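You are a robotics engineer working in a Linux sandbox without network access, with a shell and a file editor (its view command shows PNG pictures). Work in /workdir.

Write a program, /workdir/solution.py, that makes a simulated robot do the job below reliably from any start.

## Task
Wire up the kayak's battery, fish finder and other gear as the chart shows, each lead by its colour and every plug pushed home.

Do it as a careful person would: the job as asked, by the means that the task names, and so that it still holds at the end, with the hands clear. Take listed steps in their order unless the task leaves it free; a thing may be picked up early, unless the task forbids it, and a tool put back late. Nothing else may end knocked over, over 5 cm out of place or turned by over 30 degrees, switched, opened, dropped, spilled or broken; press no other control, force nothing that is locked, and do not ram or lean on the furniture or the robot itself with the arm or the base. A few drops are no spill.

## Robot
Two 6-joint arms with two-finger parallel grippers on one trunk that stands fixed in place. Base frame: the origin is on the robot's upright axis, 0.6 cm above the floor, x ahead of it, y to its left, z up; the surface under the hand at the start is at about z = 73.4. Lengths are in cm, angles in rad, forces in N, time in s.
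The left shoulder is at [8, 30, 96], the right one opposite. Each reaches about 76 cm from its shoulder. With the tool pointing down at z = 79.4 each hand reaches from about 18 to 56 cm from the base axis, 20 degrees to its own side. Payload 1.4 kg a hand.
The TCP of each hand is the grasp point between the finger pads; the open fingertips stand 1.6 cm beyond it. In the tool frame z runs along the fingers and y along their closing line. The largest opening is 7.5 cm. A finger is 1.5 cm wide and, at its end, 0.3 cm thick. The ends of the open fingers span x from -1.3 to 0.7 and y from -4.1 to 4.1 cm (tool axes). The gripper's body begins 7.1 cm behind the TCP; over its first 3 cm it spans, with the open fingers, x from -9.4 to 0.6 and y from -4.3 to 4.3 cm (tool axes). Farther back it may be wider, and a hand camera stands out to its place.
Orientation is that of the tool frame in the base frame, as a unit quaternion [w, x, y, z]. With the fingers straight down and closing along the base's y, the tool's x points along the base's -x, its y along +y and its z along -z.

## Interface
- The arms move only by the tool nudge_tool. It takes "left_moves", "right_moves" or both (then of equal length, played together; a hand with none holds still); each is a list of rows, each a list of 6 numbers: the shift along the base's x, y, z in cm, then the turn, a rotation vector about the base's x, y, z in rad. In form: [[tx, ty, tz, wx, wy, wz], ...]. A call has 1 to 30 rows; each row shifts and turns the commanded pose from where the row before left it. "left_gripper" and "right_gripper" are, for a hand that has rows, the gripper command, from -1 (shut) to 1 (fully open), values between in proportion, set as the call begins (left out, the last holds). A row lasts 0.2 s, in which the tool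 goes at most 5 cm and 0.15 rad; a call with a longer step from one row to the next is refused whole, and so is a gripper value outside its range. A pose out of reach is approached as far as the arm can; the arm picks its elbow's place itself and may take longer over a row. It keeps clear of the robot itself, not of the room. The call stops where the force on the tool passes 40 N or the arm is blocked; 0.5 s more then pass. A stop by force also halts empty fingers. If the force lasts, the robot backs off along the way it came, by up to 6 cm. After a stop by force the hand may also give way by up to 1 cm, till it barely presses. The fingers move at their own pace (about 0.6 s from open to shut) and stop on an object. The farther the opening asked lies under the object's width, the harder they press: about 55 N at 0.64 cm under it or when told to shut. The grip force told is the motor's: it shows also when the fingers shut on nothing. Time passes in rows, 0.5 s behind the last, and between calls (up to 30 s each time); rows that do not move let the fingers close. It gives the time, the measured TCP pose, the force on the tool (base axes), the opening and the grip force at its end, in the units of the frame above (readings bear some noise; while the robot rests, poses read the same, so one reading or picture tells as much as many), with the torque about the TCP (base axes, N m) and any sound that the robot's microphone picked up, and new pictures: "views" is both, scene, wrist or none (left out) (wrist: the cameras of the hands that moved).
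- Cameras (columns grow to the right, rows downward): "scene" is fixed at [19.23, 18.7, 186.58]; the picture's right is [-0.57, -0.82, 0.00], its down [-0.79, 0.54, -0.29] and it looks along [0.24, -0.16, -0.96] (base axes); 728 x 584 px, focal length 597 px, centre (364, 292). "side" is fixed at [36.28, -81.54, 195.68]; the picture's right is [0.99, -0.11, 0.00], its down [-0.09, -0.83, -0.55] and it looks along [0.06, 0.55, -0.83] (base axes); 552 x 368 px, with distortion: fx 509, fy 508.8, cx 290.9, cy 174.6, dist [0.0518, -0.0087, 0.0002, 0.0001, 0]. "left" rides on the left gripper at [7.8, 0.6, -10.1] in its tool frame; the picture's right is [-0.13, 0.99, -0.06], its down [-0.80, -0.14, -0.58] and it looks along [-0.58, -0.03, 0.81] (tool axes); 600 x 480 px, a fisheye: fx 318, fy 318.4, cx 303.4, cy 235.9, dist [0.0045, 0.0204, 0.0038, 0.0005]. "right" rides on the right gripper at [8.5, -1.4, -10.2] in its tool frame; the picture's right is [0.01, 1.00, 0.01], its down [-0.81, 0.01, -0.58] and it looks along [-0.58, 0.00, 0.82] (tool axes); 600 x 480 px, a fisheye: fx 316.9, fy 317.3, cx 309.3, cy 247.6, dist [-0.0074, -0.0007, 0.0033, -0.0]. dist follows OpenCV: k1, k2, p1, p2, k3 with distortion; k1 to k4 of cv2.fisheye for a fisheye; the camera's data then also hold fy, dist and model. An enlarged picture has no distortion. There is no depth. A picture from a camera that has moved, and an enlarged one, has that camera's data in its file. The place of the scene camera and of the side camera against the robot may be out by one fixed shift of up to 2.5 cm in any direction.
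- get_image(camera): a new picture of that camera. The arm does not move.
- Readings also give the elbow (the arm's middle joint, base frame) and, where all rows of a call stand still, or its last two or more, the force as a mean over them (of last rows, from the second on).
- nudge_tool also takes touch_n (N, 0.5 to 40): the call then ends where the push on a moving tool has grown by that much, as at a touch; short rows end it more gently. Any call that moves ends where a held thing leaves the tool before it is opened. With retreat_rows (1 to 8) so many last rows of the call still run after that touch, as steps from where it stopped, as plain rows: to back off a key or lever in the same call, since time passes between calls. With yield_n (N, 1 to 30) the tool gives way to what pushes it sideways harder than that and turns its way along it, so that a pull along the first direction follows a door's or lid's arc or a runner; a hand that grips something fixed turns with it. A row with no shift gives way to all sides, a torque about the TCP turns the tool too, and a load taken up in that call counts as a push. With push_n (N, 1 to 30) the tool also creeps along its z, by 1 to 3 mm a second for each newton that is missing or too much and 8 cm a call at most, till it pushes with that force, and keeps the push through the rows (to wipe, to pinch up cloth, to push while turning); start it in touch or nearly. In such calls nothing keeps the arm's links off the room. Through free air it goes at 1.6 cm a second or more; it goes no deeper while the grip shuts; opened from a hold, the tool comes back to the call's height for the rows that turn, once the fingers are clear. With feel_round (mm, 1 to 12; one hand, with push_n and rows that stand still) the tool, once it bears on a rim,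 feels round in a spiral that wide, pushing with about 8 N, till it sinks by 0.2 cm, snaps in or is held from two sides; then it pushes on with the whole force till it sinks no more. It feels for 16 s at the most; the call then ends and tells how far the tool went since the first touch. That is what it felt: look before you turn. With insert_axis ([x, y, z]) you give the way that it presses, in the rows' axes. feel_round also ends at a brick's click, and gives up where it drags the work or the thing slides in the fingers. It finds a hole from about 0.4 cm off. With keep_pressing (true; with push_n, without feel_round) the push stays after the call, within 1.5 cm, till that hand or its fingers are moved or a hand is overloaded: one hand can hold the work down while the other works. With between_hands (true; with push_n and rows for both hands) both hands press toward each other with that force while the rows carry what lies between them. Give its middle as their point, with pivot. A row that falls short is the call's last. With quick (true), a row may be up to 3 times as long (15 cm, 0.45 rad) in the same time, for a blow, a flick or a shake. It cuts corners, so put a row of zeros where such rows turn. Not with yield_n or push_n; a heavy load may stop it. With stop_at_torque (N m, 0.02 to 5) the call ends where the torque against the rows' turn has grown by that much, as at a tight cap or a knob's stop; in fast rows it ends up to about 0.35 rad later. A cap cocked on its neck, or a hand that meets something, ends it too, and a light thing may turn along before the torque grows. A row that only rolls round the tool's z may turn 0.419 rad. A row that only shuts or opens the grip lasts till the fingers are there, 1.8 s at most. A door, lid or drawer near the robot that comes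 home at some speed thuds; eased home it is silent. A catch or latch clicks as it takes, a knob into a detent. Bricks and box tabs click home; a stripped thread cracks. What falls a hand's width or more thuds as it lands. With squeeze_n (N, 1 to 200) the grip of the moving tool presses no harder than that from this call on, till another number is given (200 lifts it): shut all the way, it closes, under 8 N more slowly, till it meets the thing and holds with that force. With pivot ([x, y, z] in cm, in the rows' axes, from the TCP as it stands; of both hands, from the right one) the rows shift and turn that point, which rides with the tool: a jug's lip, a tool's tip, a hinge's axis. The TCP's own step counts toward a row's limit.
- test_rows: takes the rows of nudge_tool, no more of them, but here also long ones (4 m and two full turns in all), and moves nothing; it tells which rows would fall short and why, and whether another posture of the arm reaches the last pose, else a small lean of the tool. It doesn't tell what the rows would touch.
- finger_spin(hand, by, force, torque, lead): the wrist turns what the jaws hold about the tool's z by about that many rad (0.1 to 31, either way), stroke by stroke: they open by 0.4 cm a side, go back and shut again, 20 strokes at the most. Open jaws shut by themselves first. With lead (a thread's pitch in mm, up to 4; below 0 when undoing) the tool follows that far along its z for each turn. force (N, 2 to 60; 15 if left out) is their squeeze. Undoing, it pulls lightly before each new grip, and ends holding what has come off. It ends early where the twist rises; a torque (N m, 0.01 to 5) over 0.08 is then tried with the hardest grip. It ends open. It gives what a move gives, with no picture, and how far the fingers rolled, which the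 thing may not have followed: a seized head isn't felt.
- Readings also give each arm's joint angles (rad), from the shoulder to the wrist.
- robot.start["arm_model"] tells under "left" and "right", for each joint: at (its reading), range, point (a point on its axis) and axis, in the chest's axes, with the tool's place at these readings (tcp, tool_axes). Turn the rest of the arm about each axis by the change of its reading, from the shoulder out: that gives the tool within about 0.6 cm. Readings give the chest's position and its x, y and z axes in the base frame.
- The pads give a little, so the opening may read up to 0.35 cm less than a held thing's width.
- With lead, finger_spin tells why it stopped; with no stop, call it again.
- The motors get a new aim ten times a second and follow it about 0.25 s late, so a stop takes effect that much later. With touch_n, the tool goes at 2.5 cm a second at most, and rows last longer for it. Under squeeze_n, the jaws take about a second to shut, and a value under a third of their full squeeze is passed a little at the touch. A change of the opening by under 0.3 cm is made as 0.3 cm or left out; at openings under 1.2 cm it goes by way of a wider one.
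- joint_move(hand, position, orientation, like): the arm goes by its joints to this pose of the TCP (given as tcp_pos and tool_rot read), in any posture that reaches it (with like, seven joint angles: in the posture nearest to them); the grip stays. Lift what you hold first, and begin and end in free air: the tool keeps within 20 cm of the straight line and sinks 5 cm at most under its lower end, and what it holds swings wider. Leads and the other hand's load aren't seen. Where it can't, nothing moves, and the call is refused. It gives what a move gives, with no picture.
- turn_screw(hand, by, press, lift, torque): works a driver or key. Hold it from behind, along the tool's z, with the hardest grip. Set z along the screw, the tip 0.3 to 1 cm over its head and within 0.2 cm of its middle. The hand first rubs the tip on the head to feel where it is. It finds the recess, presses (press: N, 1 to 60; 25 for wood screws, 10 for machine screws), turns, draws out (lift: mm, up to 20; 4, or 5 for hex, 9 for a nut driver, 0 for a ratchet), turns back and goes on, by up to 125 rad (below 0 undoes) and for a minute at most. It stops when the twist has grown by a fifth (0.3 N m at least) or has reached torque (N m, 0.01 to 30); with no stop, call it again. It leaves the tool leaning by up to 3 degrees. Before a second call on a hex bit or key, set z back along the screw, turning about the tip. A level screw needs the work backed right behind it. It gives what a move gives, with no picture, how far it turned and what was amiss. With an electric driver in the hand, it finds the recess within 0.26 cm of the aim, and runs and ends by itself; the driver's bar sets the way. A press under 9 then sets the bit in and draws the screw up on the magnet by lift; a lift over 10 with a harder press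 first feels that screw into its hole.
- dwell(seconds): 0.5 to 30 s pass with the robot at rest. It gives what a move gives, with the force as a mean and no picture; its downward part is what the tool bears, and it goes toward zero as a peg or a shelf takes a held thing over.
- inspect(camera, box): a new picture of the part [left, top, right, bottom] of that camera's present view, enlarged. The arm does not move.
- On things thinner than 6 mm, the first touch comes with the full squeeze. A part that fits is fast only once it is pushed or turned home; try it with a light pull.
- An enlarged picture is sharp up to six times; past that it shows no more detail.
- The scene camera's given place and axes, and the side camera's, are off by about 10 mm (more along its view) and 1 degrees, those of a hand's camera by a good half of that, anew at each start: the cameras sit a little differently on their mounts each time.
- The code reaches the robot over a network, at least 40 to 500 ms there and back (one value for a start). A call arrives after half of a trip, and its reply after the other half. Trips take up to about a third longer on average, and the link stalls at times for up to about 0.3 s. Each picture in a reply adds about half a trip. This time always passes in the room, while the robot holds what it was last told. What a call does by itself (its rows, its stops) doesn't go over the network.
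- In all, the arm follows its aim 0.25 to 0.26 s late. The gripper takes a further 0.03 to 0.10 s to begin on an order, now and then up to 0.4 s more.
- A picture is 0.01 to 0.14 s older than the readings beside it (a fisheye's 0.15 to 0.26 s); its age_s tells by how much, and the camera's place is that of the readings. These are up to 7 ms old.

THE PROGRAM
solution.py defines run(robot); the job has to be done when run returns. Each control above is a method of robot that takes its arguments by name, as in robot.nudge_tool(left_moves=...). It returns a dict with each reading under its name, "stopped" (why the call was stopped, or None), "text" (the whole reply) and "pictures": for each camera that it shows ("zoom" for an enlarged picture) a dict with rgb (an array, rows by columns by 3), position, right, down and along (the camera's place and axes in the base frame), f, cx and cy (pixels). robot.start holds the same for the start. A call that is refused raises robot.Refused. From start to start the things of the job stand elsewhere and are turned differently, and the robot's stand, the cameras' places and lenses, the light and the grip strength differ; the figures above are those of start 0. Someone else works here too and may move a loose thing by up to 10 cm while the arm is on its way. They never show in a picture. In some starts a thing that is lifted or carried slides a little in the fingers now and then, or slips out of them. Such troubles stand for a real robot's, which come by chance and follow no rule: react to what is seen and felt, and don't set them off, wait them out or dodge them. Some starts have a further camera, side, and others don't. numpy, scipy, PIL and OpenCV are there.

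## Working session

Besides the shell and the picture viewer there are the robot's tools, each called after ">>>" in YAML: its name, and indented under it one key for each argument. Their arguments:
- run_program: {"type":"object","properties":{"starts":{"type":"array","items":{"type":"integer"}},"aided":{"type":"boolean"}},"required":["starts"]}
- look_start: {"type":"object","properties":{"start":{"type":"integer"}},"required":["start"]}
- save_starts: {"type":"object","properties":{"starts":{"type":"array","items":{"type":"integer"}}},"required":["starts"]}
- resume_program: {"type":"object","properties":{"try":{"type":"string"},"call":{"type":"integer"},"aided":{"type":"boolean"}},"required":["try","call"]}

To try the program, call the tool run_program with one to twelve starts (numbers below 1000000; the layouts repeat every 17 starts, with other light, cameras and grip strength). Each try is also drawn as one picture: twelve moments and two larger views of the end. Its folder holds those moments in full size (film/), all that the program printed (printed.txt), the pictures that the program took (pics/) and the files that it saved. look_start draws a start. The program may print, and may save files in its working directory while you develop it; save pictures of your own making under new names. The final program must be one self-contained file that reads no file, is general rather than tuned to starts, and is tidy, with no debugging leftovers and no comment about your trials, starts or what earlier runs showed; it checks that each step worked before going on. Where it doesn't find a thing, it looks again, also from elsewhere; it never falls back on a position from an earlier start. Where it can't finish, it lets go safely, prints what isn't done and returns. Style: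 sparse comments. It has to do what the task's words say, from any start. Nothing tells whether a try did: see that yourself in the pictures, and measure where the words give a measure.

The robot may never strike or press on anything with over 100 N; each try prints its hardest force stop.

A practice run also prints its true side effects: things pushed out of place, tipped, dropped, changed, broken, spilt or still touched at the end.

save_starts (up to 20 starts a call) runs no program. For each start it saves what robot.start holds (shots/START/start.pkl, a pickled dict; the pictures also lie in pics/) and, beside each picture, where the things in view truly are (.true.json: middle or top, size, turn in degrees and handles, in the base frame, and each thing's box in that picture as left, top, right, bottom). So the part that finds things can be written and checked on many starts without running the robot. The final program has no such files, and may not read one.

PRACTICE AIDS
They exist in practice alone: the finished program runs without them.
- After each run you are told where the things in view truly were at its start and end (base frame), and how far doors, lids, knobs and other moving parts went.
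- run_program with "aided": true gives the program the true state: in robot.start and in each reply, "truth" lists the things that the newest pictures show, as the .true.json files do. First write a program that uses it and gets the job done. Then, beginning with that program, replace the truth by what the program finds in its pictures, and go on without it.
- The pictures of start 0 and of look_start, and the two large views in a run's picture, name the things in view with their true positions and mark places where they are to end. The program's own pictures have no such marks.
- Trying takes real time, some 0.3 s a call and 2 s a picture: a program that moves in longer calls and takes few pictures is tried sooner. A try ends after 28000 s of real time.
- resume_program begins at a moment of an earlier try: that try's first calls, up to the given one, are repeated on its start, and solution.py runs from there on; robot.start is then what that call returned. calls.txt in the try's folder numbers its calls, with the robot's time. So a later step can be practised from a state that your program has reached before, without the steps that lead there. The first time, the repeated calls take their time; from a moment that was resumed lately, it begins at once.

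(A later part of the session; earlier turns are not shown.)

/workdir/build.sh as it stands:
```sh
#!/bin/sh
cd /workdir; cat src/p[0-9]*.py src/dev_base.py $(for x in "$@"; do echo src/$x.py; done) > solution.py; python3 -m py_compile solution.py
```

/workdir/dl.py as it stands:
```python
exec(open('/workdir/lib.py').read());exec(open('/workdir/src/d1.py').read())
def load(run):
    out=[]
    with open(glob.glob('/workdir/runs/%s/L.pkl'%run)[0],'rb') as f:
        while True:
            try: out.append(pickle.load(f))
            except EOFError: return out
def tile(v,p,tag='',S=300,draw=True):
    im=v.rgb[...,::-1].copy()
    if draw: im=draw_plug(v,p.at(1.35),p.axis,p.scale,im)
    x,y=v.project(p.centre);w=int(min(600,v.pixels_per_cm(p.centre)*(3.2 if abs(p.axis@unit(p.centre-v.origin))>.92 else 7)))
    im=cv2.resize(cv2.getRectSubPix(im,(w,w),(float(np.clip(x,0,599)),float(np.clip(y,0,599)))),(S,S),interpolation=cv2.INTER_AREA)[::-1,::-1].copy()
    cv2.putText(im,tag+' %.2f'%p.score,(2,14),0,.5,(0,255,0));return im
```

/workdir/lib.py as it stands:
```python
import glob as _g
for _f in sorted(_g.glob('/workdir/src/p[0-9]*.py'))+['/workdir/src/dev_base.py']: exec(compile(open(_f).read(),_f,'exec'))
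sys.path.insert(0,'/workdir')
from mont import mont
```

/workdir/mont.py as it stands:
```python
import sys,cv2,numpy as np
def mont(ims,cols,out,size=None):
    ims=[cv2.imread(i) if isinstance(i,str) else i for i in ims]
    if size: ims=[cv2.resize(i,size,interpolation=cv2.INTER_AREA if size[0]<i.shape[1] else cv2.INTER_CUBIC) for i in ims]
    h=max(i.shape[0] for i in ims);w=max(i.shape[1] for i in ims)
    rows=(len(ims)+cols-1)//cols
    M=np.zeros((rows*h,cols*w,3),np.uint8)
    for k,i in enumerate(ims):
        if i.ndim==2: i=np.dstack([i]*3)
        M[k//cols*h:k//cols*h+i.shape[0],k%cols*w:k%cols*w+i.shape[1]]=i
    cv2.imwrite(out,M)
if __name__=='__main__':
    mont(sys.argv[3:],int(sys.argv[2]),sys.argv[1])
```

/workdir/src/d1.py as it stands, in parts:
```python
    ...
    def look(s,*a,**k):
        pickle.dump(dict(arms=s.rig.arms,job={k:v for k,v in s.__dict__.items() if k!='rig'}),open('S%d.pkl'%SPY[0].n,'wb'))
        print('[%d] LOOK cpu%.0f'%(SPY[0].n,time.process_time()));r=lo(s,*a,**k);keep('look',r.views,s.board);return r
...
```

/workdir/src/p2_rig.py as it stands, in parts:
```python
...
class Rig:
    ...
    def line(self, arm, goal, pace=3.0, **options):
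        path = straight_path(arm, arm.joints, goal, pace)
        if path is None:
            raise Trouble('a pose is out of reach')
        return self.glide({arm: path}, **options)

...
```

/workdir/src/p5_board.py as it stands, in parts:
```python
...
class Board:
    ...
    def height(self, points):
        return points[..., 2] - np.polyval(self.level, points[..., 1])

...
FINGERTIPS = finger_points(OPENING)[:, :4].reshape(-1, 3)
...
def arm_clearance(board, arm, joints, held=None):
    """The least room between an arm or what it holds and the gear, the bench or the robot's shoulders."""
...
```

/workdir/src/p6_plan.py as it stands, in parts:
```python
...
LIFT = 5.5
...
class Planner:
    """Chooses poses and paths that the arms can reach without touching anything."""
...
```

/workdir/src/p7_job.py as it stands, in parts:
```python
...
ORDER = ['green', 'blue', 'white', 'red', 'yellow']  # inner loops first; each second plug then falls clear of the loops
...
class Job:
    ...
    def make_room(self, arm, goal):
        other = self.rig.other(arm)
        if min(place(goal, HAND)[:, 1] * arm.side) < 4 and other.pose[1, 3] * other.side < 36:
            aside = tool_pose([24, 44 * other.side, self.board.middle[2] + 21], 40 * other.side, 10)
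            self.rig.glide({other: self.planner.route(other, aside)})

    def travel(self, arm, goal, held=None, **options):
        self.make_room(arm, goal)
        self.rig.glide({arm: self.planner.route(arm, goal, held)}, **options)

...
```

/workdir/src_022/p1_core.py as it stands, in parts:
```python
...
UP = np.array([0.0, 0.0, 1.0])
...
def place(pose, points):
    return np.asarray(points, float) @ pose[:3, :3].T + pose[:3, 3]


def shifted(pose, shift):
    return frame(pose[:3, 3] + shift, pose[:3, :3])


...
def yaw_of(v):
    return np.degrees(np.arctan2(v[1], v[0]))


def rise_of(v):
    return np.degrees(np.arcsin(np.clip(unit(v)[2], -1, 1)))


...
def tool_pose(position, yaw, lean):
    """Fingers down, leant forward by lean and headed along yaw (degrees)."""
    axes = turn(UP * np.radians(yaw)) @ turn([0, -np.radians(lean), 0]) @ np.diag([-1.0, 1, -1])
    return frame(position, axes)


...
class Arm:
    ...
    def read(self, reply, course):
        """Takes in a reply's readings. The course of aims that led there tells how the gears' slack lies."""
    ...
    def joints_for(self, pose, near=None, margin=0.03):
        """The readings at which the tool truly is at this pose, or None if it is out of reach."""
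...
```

```bash
cd /workdir && ls runs | tail -3 && cut -c1-250 runs/023_start57/printed.txt | head -60
```

```text
022_start57
022_start58
023_start57
[562] LOOK cpu1
   ends (w[ -3.1 -29.6  74.9] y161 r0 s0.00 n70)
SWEEP w[ -3.1 -29.6  74.9] y161 r0 s0.00 n70 R [ 30. -45.] [33. 16.] front 18
[573] LOOK cpu4
   ends (w[  2.6 -19.   74.9] y153 r0 s0.00 n70)
SWEEP w[  2.6 -19.   74.9] y153 r0 s0.00 n70 R [ 30. -37.] [33. 16.] front 18
[583] LOOK cpu7
   ends (w[  0.7 -21.5  74.9] y159 r0 s0.00 n70)
SWEEP w[  0.7 -21.5  74.9] y159 r0 s0.00 n70 R [ 30. -37.] [33. 16.] front 18
  # 591 stopped in row 26 (right hand): the force on the tool changed by as much as was asked; the commanded pose now lies on the row's line, as far along as the tool got [(array([ 1.6,  0. , -0.4]), 0.0)]
Looking again, as an arm was stopped: stopped in row 26 (right hand): the force on the tool changed by as much as was asked; the commanded pose now lies on the row's line, as far along as the tool got.
[593] LOOK cpu10
   ends (w[  1.9 -19.6  74.9] y155 r0 s0.00 n70)
SWEEP w[  1.9 -19.6  74.9] y155 r0 s0.00 n70 R [ 30. -37.] [33. 16.] front 18
  # 600 stopped in row 26 (right hand): the force on the tool changed by as much as was asked; the commanded pose now lies on the row's line, as far along as the tool got [(array([ 1.1,  0.7, -0.8]), 0.0)]
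Looking again, as an arm was stopped: stopped in row 26 (right hand): the force on the tool changed by as much as was asked; the commanded pose now lies on the row's line, as far along as the tool got.
[602] LOOK cpu13
   ends (w[  2.5 -18.9  74.9] y154 r0 s0.00 n70)
SWEEP w[  2.5 -18.9  74.9] y154 r0 s0.00 n70 R [ 30. -37.] [33. 16.] front 18
[611] LOOK cpu16
   ends (w[  1.4 -20.4  74.9] y159 r0 s0.00 n70)
SWEEP w[  1.4 -20.4  74.9] y159 r0 s0.00 n70 R [ 30. -35.] [33. 16.] front 18
  # 619 stopped in row 24 (right hand): the force on the tool changed by as much as was asked; the commanded pose now lies on the row's line, as far along as the tool got [(array([1.1, 0.2, 0.7]), 0.0)]
Looking again, as an arm was stopped: stopped in row 24 (right hand): the force on the tool changed by as much as was asked; the commanded pose now lies on the row's line, as far along as the tool got.
Not done: the white plug is not in battery LIGHT.
DONE 9 cpu 19.226184744 real 320.117075920105
                                                                                                                                                                                                                                                          
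```

View /workdir/runs/023_start57/film.png

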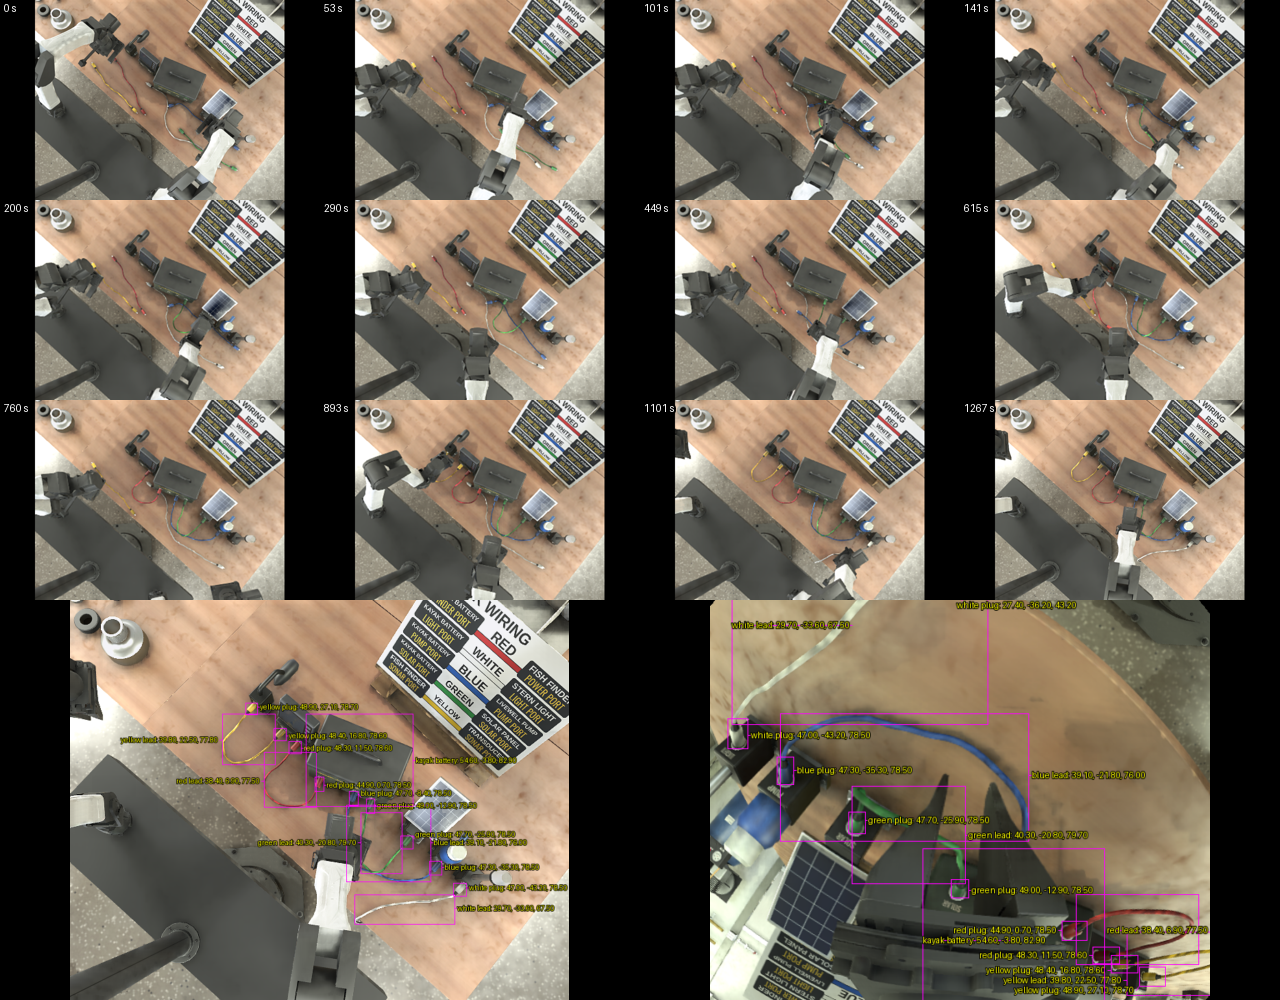

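```bash
cd /workdir
cat > src/e11.py <<'E'
RESUME='022_start57/S562.pkl'
MOST_STEPS=1
def sweep(self,end,clutter):
    arm, poses = self.planner.sweep(end, clutter, 0)
    self.make_room(arm, poses[-1])
    self.travel(arm, shifted(poses[0], UP * LIFT), opening=0)
    self.rig.line(arm, poses[0], pace=1)
    print('lean',rise_of(poses[0][:3,2]),yaw_of(poses[0][:3,1])-90)
    ims=[]
    for pose in poses[::2]:
        self.rig.line(arm,pose,pace=1.1)
        print(arm.pose[:3,3],'h',self.board.height(place(arm.pose,FINGERTIPS)).min().round(2),arm.force)
        ims.append(cv2.resize(self.rig.look(arm).rgb[::-1,::-1,::-1],(400,320)))
    ims+=[ims[0]*0]*(-len(ims)%4)
    cv2.imwrite('sw.png',np.vstack([np.hstack(ims[i:i+4]) for i in range(0,len(ims),4)]))
    self.rig.line(arm, shifted(poses[-1], UP * LIFT), pace=1.2)
Job.sweep=sweep
E
./build.sh d1 e11
```

```text
(no output)
```

>>> resume_program:
  try: "022_start57"
  call: 562

```text
start 57: the program ran to its end; ended at 1099 s after 41 calls; force stops 0; side effects: none; picture: runs/024_start57/film.png
truly, at the start (base frame, cm): white lead middle [37.9, -18.0, 74.5]; white plug middle [44.7, 7.6, 74.9], turned 13.0 degrees; white plug middle [35.5, -45.6, 74.9], turned -9.0 degrees; blue lead middle [47.9, -27.1, 74.5]; blue plug middle [43.6, -8.5, 74.9], turned 106.0 degrees; blue plug middle [48.2, -47.6, 74.9], turned -177.0 degrees; yellow lead middle [30.8, 21.0, 74.5]; yellow plug middle [33.6, 37.3, 74.9], turned -38.0 degrees; yellow plug middle [29.4, 4.5, 74.9], turned -150.0 degrees; green lead middle [36.9, -37.0, 74.8]; green plug middle [36.8, -21.1, 75.0], turned -98.0 degrees; green plug middle [39.3, -52.8, 74.9], turned 27.0 degrees; red lead middle [38.1, 15.8, 74.5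]; red plug middle [43.5, 31.3, 74.9], turned -22.0 degrees; red plug middle [31.7, 0.6, 74.9], turned -69.0 degrees; kayak battery middle [54.4, -3.7, 82.9], turned -74.0 degrees
truly, at the end (base frame, cm): white lead middle [27.9, -34.3, 66.5]; white plug middle [22.2, -32.7, 40.6], turned 34.0 degrees; white plug middle [47.1, -43.2, 78.5], turned -157.0 degrees; blue lead middle [39.1, -21.8, 76.0]; blue plug middle [47.7, -8.4, 78.5], turned -20.0 degrees; blue plug middle [47.3, -35.3, 78.5], turned 115.0 degrees; yellow lead middle [39.8, 22.5, 77.8]; yellow plug middle [48.9, 27.1, 78.7], turned -154.0 degrees; yellow plug middle [48.4, 16.8, 78.6], turned 1.0 degrees; green lead middle [40.0, -20.2, 78.1]; green plug middle [49.0, -12.9, 78.5], turned -70.0 degrees; green plug middle [47.7, -25.9, 78.5], turned -92.0 degrees; red lead middle [38.3, 6.8, 77.6]; red plug middle [48.3, 11.5, 78.6], turned 119.0 degrees; red plug middle [44.9, 0.7, 78.5], turned -74.0 degrees; kayak battery middle [54.6, -3.8, 82.9], turned -73.0 degrees
```

```bash
cd /workdir && cut -c1-200 runs/024_start57/printed.txt | head -30
```

```text
[562] LOOK cpu0
   ends (w[ -3.1 -29.6  74.9] y161 r0 s0.00 n70)
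SWEEP w[ -3.1 -29.6  74.9] y161 r0 s0.00 n70 R [ 30. -45.] [33. 16.] front 18
lean -74.99999999978616 -15.825978415913568
[ 29.91 -44.73  75.66] h -0.17 [-1.7 -0.6  3. ]
[ 30.26 -42.31  75.71] h -0.18 [-0.2 -0.3  0.5]
[ 30.77 -38.21  75.68] h -0.19 [ 1.6 -3.2  1.1]
[ 30.7  -33.63  75.75] h -0.1 [ 2.6 -2.8 -0.2]
[ 32.54 -30.68  76.12] h 0.19 [ 3.  -6.2  1. ]
  # 580 force [array([  4.9, -10.4,   2.7])]
[ 33.08 -28.16  76.32] h 0.3 [  4.9 -10.4   2.7]
  # 582 force [array([ 3.9, -9.4,  5.4])]
[ 31.94 -24.52  75.92] h -0.15 [ 3.9 -9.4  5.4]
  # 584 force [array([  5.4, -14. ,   6.5])]
[ 32.14 -22.84  75.99] h -0.19 [  5.4 -14.    6.5]
  # 586 force [array([ 0.9, -9.4, 10.6])]
[ 30.67 -16.82  75.7 ] h -0.36 [ 0.9 -9.4 10.6]
  # 588 force [array([-0.3, -9.8, 11.3])]
[ 30.32 -13.52  75.69] h -0.38 [-0.3 -9.8 11.3]
  # 590 force [array([-1.6, -9.8, 10.6])]
[29.96 -9.86 75.7 ] h -0.36 [-1.6 -9.8 10.6]
  # 592 force [array([-2.4, -8.4,  8.7])]
[29.76 -5.25 75.72] h -0.29 [-2.4 -8.4  8.7]
  # 594 force [array([-2.6, -7.6,  7.7])]
[30.05 -0.68 75.74] h -0.24 [-2.6 -7.6  7.7]
  # 596 force [array([-3.2, -7.5,  7.5])]
[30.59  3.53 75.74] h -0.24 [-3.2 -7.5  7.5]
  # 598 force [array([-2.4, -6.1,  6.7])]
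[31.21  8.66 75.76] h -0.18 [-2.4 -6.1  6.7]
  # 600 force [array([-2.3, -6.9,  6.7])]
```

View /workdir/runs/024_start57/sw.png

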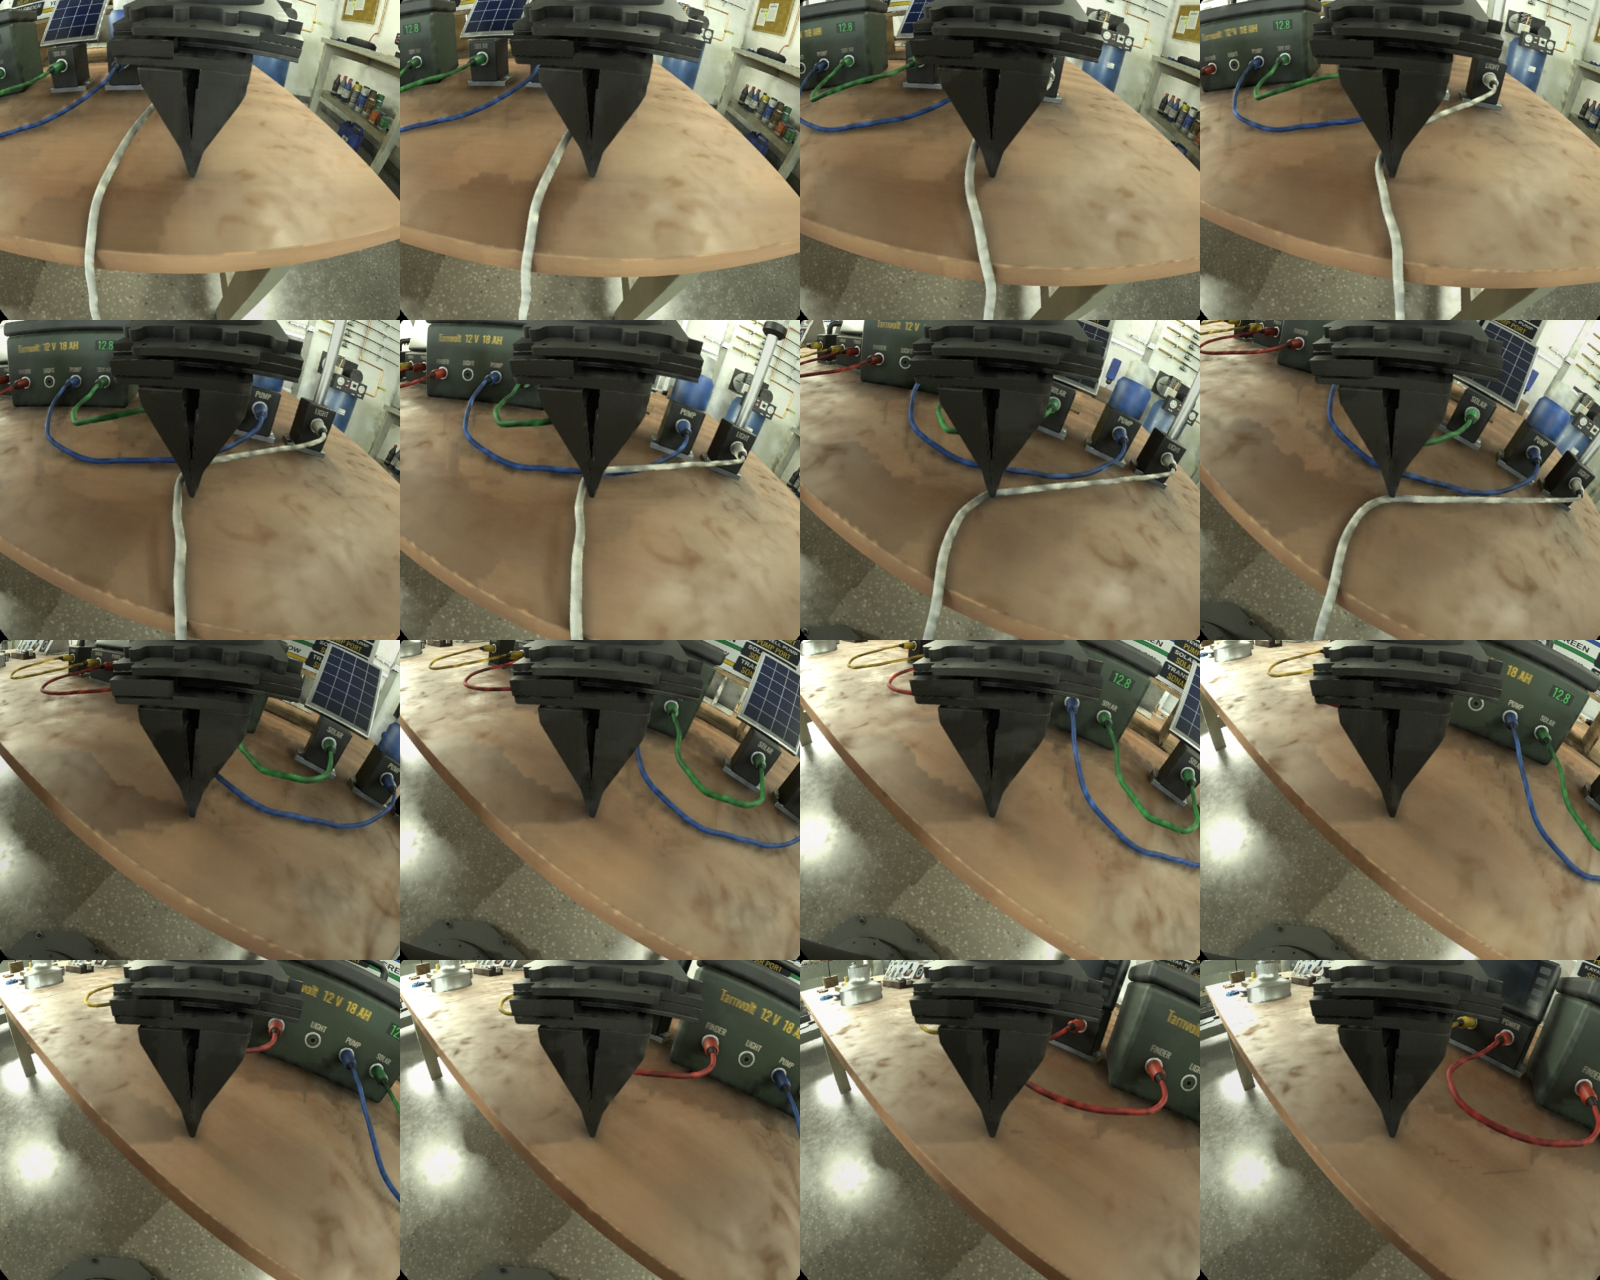

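```bash
cd /workdir
cat > tmp/pl.py <<'E'
exec(open('dl.py').read())
for f in ('022_start57/S562','021_start34/S534','022_start56/S234'):
  D=pickle.load(open('runs/%s.pkl'%f,'rb'));pl=D['job']['planner'];pl.arms=D['arms'];b=pl.board;arm=pl.arms[1]
  port=b.ports['stern light','LIGHT'];along=np.cross(UP,b.inward);print(f,port.centre)
  for front in (15,18,20):
    for lean,yaw in ((50,60),(50,80),(42,70),(50,95)):
        o=''
        for a in range(-4,60,2):
            p=tool_pose(port.centre-b.inward*front+along*a,yaw,lean);p=shifted(p,-UP*b.height(place(p,FINGERTIPS)).min())
            j=arm.joints_for(p);o+='-' if j is None else 'c' if arm_clearance(b,arm,j)<.25 else 'o'
        print(front,lean,yaw,o)
print(arm.limits)
E
python3 tmp/pl.py
```

```text
022_start57/S562 [ 47.78 -44.36  78.12]
15 50 60 --cccccccccccccccccccccccccccccc
15 50 80 -------ccccccccccccccccccccccccc
15 42 70 ---ooooooooooooooooooooooooooooo
15 50 95 -----------ccccccccccccccccccccc
18 50 60 ---ccccccccccccccccccccccccccccc
18 50 80 --------cccccccccccccccccccccccc
18 42 70 ----oooooooooooooooooooooooooooo
18 50 95 -----------ccccccccccccccccccccc
20 50 60 ----cccccccccccccccccccccccccccc
20 50 80 ---------ccccccccccccccccccccccc
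20 42 70 -----ooooooooooooooooooooooooooo
20 50 95 -----------ccccccccccccccccccccc
021_start34/S534 [ 54.94 -30.8   77.39]
15 50 60 oooooooooooooooooooooooooooooooo
15 50 80 oooooooooooooooooooooooooooooooo
15 42 70 oooooooooooooooooooooooooooooooo
15 50 95 -----ooooooooooooooooooooooooooo
18 50 60 oooooooooooooooooooooooooooooooo
18 50 80 -ooooooooooooooooooooooooooooooo
18 42 70 oooooooooooooooooooooooooooooooo
18 50 95 -----ooooooooooooooooooooooooooo
20 50 60 oooooooooooooooooooooooooooooooo
20 50 80 --oooooooooooooooooooooooooooooo
20 42 70 oooooooooooooooooooooooooooooooo
20 50 95 -----ooooooooooooooooooooooooooo
022_start56/S234 [ 56.64 -23.52  78.87]
15 50 60 ccccccccccccccccccccccccccccccc-
15 50 80 cccccccccccccccccccccccccccccc--
15 42 70 ooooooooooooooooooooooooooooo---
15 50 95 --ccccccccccccccccccccccccccc---
18 50 60 cccccccccccccccccccccccccccccccc
18 50 80 ccccccccccccccccccccccccccccccc-
18 42 70 oooooooooooooooooooooooooooooo--
18 50 95 --cccccccccccccccccccccccccccc--
20 50 60 cccccccccccccccccccccccccccccccc
20 50 80 cccccccccccccccccccccccccccccccc
20 42 70 ooooooooooooooooooooooooooooooo-
20 50 95 --ccccccccccccccccccccccccccccc-
[[-2.58 -1.54  0.5  -1.54  0.03 -2.06]
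 [ 3.02  2.06  3.05  1.54  3.11  2.06]]
```

```bash
cd /workdir && cat > src/e11.py <<'E'
RESUME='022_start57/S562.pkl'
MOST_STEPS=1
def sweep(self,end,clutter):
    b=self.board;arm=self.rig.arms[1];port=b.ports['stern light','LIGHT'];along=np.cross(UP,b.inward)
    poses=[tool_pose(port.centre-b.inward*19+along*a,np.interp(a,[-2,10],[40,68]),48) for a in range(-2,63,4)]
    poses=[shifted(p,-UP*(b.height(place(p,FINGERTIPS)).min()+0.0)) for p in poses]
    self.make_room(arm, poses[-1])
    self.travel(arm, shifted(poses[0], UP * LIFT), opening=4)
    ims=[];droop=arm.droop
    for pose in poses:
        self.rig.line(arm,pose,pace=1.1);arm.droop=droop
        print(arm.pose[:3,3],'h',self.board.height(place(arm.pose,FINGERTIPS)).min().round(2),arm.force)
        ims.append(cv2.resize(self.rig.look(arm).rgb[::-1,::-1,::-1],(340,272)))
    ims=ims[1:]
    cv2.imwrite('sw.png',np.vstack([np.hstack(ims[i:i+4]) for i in range(0,len(ims),4)]))
    self.rig.line(arm, shifted(poses[-1], UP * LIFT), pace=1.2)
Job.sweep=sweep
E
./build.sh d1 e11
```

```text
(no output)
```

>>> resume_program:
  try: "022_start57"
  call: 562

```text
start 57: the program ran to its end; ended at 1071 s after 23 calls; force stops 1, the hardest at 46 N; side effects: none; picture: runs/025_start57/film.png
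truly, at the start (base frame, cm): white lead middle [37.9, -18.0, 74.5]; white plug middle [44.7, 7.6, 74.9], turned 13.0 degrees; white plug middle [35.5, -45.6, 74.9], turned -9.0 degrees; blue lead middle [47.9, -27.1, 74.5]; blue plug middle [43.6, -8.5, 74.9], turned 106.0 degrees; blue plug middle [48.2, -47.6, 74.9], turned -177.0 degrees; yellow lead middle [30.8, 21.0, 74.5]; yellow plug middle [33.6, 37.3, 74.9], turned -38.0 degrees; yellow plug middle [29.4, 4.5, 74.9], turned -150.0 degrees; green lead middle [36.9, -37.0, 74.8]; green plug middle [36.8, -21.1, 75.0], turned -98.0 degrees; green plug middle [39.3, -52.8, 74.9], turned 27.0 degrees; red lead middle [38.1, 15.8, 74.5]; red plug middle [43.5, 31.3, 74.9], turned -22.0 degrees; red plug middle [31.7, 0.6, 74.9], turned -69.0 degrees; kayak battery middle [54.4, -3.7, 82.9], turned -74.0 degrees
truly, at the end (base frame, cm): white lead middle [27.7, -35.5, 66.7]; white plug middle [47.1, -43.2, 78.5], turned 109.0 degrees; blue lead middle [39.1, -21.8, 76.0]; blue plug middle [47.7, -8.4, 78.5], turned -20.0 degrees; blue plug middle [47.3, -35.3, 78.5], turned 115.0 degrees; yellow lead middle [39.8, 22.5, 77.8]; yellow plug middle [48.9, 27.1, 78.7], turned -154.0 degrees; yellow plug middle [48.4, 16.8, 78.6], turned 1.0 degrees; green lead middle [40.0, -20.3, 78.1]; green plug middle [49.0, -12.9, 78.5], turned -71.0 degrees; green plug middle [47.7, -25.9, 78.5], turned -91.0 degrees; red lead middle [38.3, 6.8, 77.6]; red plug middle [48.3, 11.5, 78.6], turned 122.0 degrees; red plug middle [44.9, 0.7, 78.5], turned -73.0 degrees; kayak battery middle [54.6, -3.8, 82.9], turned -73.0 degrees; winch drum middle [41.1, 67.3, 79.1], turned -96.0 degrees
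```

```bash
cd /workdir && grep -v '# .* force \[' runs/025_start57/printed.txt | cut -c1-250 | head -20; ls runs/025_start57/pics | tail -12; python3 - <<'E'
import glob,cv2,sys
sys.path.insert(0,'/workdir')
from mont import mont
f=sorted(glob.glob('/workdir/runs/025_start57/pics/*right.png'))[-6:]
mont([cv2.imread(x)[::-1,::-1] for x in f],3,'/workdir/tmp/lk.png',(420,336))
E
```

```text
[562] LOOK cpu0
   ends (w[ -3.  -29.4  74.9] y161 r0 s0.00 n70)
[ 28.71 -45.3   75.67] h 0.06 [ 0.2 -0.5 -0.3]
[ 29.08 -41.48  75.72] h 0.11 [ 1.1 -1.  -0.4]
[ 29.72 -37.81  75.73] h 0.09 [ 0.5 -0.7 -0.3]
[ 30.75 -34.57  75.77] h 0.05 [ 1.5 -2.5  0.1]
[ 31.29 -30.75  75.76] h 0.03 [ 2.6 -3.9  0.1]
[ 31.62 -26.9   75.78] h 0.03 [ 1.2 -5.5  1.4]
[ 31.86 -23.5   75.78] h 0.02 [ -2.6 -12.8  13.4]
  # 583 stopped in row 5 (right hand): the force on the tool passed its limit at 46 N (the readings are from after the stop); the commanded pose is now the measured one [(array([-0.9, -0.5,  1.3]), 3.96)]
Looking again, as an arm was stopped: stopped in row 5 (right hand): the force on the tool passed its limit at 46 N (the readings are from after the stop); the commanded pose is now the measured one.
Not done: the white plug is not in battery LIGHT.
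DONE 9 cpu 2.841797609 real 66.32256698608398
                                                                                                                                                                                                                                                          
629_right.json
629_right.png
631_right.json
631_right.png
633_right.json
633_right.png
635_right.json
635_right.png
637_right.json
637_right.png
639_right.json
639_right.png
```

View /workdir/tmp/lk.png

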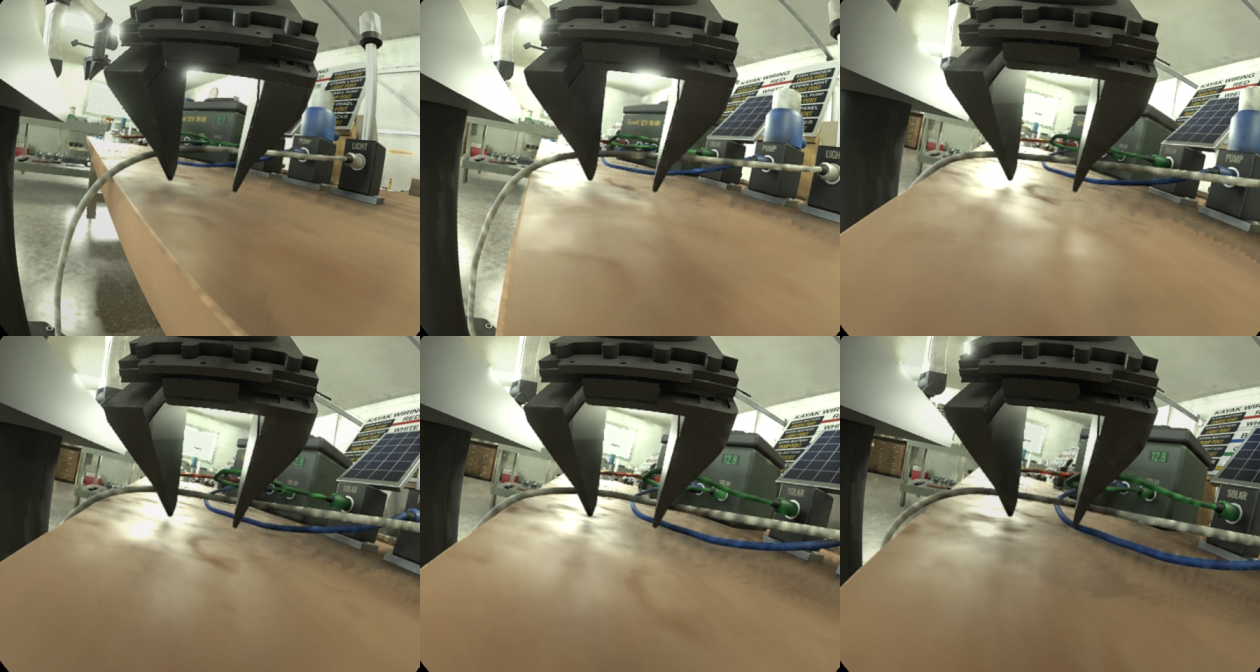

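```bash
cd /workdir
cat > src/e11.py <<'E'
RESUME='022_start57/S562.pkl'
MOST_STEPS=1
def sweep(self,end,clutter):
    b=self.board;arm=self.rig.arms[1];port=b.ports['stern light','LIGHT'];along=np.cross(UP,b.inward)
    poses=[tool_pose(port.centre-b.inward*20+along*a,np.interp(a,[-2,10],[40,68]),48) for a in range(-2,63,3)]
    poses=[shifted(p,-UP*(b.height(place(p,FINGERTIPS)).min())) for p in poses]
    self.make_room(arm, poses[-1])
    self.travel(arm, shifted(poses[0], UP * LIFT), opening=4)
    ims=[];droop=arm.droop;up=0.4
    for pose in poses:
        try: self.rig.line(arm,shifted(pose,UP*up),pace=1.1,touch_n=10)
        except Trouble: up+=0.4
        arm.droop=droop
        h=self.board.height(place(arm.pose,FINGERTIPS)).min()
        print(arm.pose[:3,3],'up %.2f h %.2f'%(up,h),arm.force)
        up=np.clip(up+0.7*(0.42-h),0.25,1.6)
        ims.append(cv2.resize(self.rig.look(arm).rgb[::-1,::-1,::-1][100:400],(400,200)))
    ims=ims[2:]
    cv2.imwrite('sw.png',np.vstack([np.hstack(ims[i:i+4]) for i in range(0,len(ims),4)]))
    self.rig.line(arm, shifted(poses[-1], UP * LIFT), pace=1.2)
Job.sweep=sweep
E
./build.sh d1 e11
```

```text
(no output)
```

>>> resume_program:
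  try: "022_start57"
  call: 562

```text
start 57: the program ran to its end; ended at 1103 s after 53 calls; force stops 1, the hardest at 47 N; side effects: none; picture: runs/026_start57/film.png
truly, at the start (base frame, cm): white lead middle [37.9, -18.0, 74.5]; white plug middle [44.7, 7.6, 74.9], turned 13.0 degrees; white plug middle [35.5, -45.6, 74.9], turned -9.0 degrees; blue lead middle [47.9, -27.1, 74.5]; blue plug middle [43.6, -8.5, 74.9], turned 106.0 degrees; blue plug middle [48.2, -47.6, 74.9], turned -177.0 degrees; yellow lead middle [30.8, 21.0, 74.5]; yellow plug middle [33.6, 37.3, 74.9], turned -38.0 degrees; yellow plug middle [29.4, 4.5, 74.9], turned -150.0 degrees; green lead middle [36.9, -37.0, 74.8]; green plug middle [36.8, -21.1, 75.0], turned -98.0 degrees; green plug middle [39.3, -52.8, 74.9], turned 27.0 degrees; red lead middle [38.1, 15.8, 74.5]; red plug middle [43.5, 31.3, 74.9], turned -22.0 degrees; red plug middle [31.7, 0.6, 74.9], turned -69.0 degrees; kayak battery middle [54.4, -3.7, 82.9], turned -74.0 degrees
truly, at the end (base frame, cm): white lead middle [27.9, -33.8, 66.1]; white plug middle [47.1, -43.2, 78.5], turned 178.0 degrees; blue lead middle [39.1, -21.8, 76.0]; blue plug middle [47.7, -8.4, 78.5], turned -20.0 degrees; blue plug middle [47.3, -35.3, 78.5], turned 115.0 degrees; yellow lead middle [39.8, 22.5, 77.8]; yellow plug middle [48.9, 27.1, 78.7], turned -154.0 degrees; yellow plug middle [48.4, 16.8, 78.6], turned 1.0 degrees; green lead middle [40.0, -20.3, 78.1]; green plug middle [49.0, -12.9, 78.5], turned -71.0 degrees; green plug middle [47.7, -25.9, 78.6], turned -91.0 degrees; red lead middle [38.3, 6.8, 77.6]; red plug middle [48.3, 11.5, 78.6], turned 122.0 degrees; red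 plug middle [44.9, 0.7, 78.6], turned -72.0 degrees; kayak battery middle [54.6, -3.8, 82.9], turned -73.0 degrees; winch drum middle [41.1, 67.3, 79.1], turned -96.0 degrees
```

```bash
cd /workdir && grep -v '# .* force \[' runs/026_start57/printed.txt | cut -c1-130 | head -34
```

```text
[562] LOOK cpu0
   ends (w[ -3.9 -27.1  74.9] y158 r0 s0.00 n70)
[ 27.79 -45.35  76.14] up 0.40 h 0.53 [0.7 0.6 1.1]
[ 27.82 -42.19  75.96] up 0.32 h 0.35 [ 0.3 -0.5  0.1]
[ 28.47 -39.56  76.02] up 0.37 h 0.40 [ 0.3 -1.3 -1.3]
[ 29.02 -36.93  76.  ] up 0.39 h 0.35 [ 1.  -2.6 -0.4]
[ 29.61 -34.28  76.2 ] up 0.44 h 0.51 [ 1.8 -2.3  0.2]
[ 30.17 -31.45  76.08] up 0.38 h 0.35 [ 1.7 -3.7 -0.3]
[ 30.03 -28.32  76.14] up 0.42 h 0.43 [ 0.6 -3.4 -0.4]
[ 30.45 -25.4   76.08] up 0.42 h 0.35 [ 2.  -2.  -0.2]
[ 30.28 -22.37  75.98] up 0.47 h 0.25 [ 1.5 -3.6  1.1]
[ 29.71 -19.28  75.91] up 0.59 h 0.22 [ 1.1 -2.4  0.3]
[ 31.01 -17.14  76.04] up 0.72 h 0.28 [ 2.8 -7.1  1.3]
  # 591 stopped in row 2 (right hand): the force on the tool changed by as much as was asked; the commanded pose now lies on the r
[ 31.47 -17.32  75.83] up 1.23 h 0.03 [-0.7  0.1  2.6]
  # 593 stopped in row 2 (right hand): the force on the tool changed by as much as was asked; the commanded pose now lies on the r
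[ 31.62 -17.28  75.87] up 1.90 h 0.04 [ 0.  -0.8  1.2]
  # 595 stopped in row 2 (right hand): the force on the tool changed by as much as was asked; the commanded pose now lies on the r
[ 31.58 -17.24  75.84] up 2.00 h 0.03 [-0.6 -0.7  1.9]
  # 597 stopped in row 2 (right hand): the force on the tool changed by as much as was asked; the commanded pose now lies on the r
[ 31.58 -17.29  75.85] up 2.00 h 0.03 [-0.5 -0.8  3. ]
  # 599 stopped in row 2 (right hand): the force on the tool changed by as much as was asked; the commanded pose now lies on the r
[ 31.56 -17.26  75.84] up 2.00 h 0.02 [-0.7 -1.7  3.3]
  # 601 stopped in row 2 (right hand): the force on the tool changed by as much as was asked; the commanded pose now lies on the r
[ 31.55 -17.3   75.84] up 2.00 h 0.03 [-1.5 -0.2  3.7]
  # 603 stopped in row 1 (right hand): the force on the tool changed by as much as was asked; the commanded pose now lies on the r
[ 31.52 -17.34  75.83] up 2.00 h 0.01 [-1.  -0.6  1.5]
  # 605 stopped in row 1 (right hand): the force on the tool changed by as much as was asked; the commanded pose now lies on the r
[ 31.54 -17.38  75.85] up 2.00 h 0.02 [ 0.1 -0.4  0.1]
  # 607 stopped in row 2 (right hand): the force on the tool changed by as much as was asked; the commanded pose now lies on the r
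[ 31.53 -17.35  75.85] up 2.00 h 0.02 [-1.6 -1.   4.4]
  # 609 stopped in row 2 (right hand): the force on the tool changed by as much as was asked; the commanded pose now lies on the r
[ 31.6  -17.43  75.88] up 2.00 h 0.04 [-0.6  0.   0.5]
  # 611 stopped in row 2 (right hand): the force on the tool changed by as much as was asked; the commanded pose now lies on the r
```

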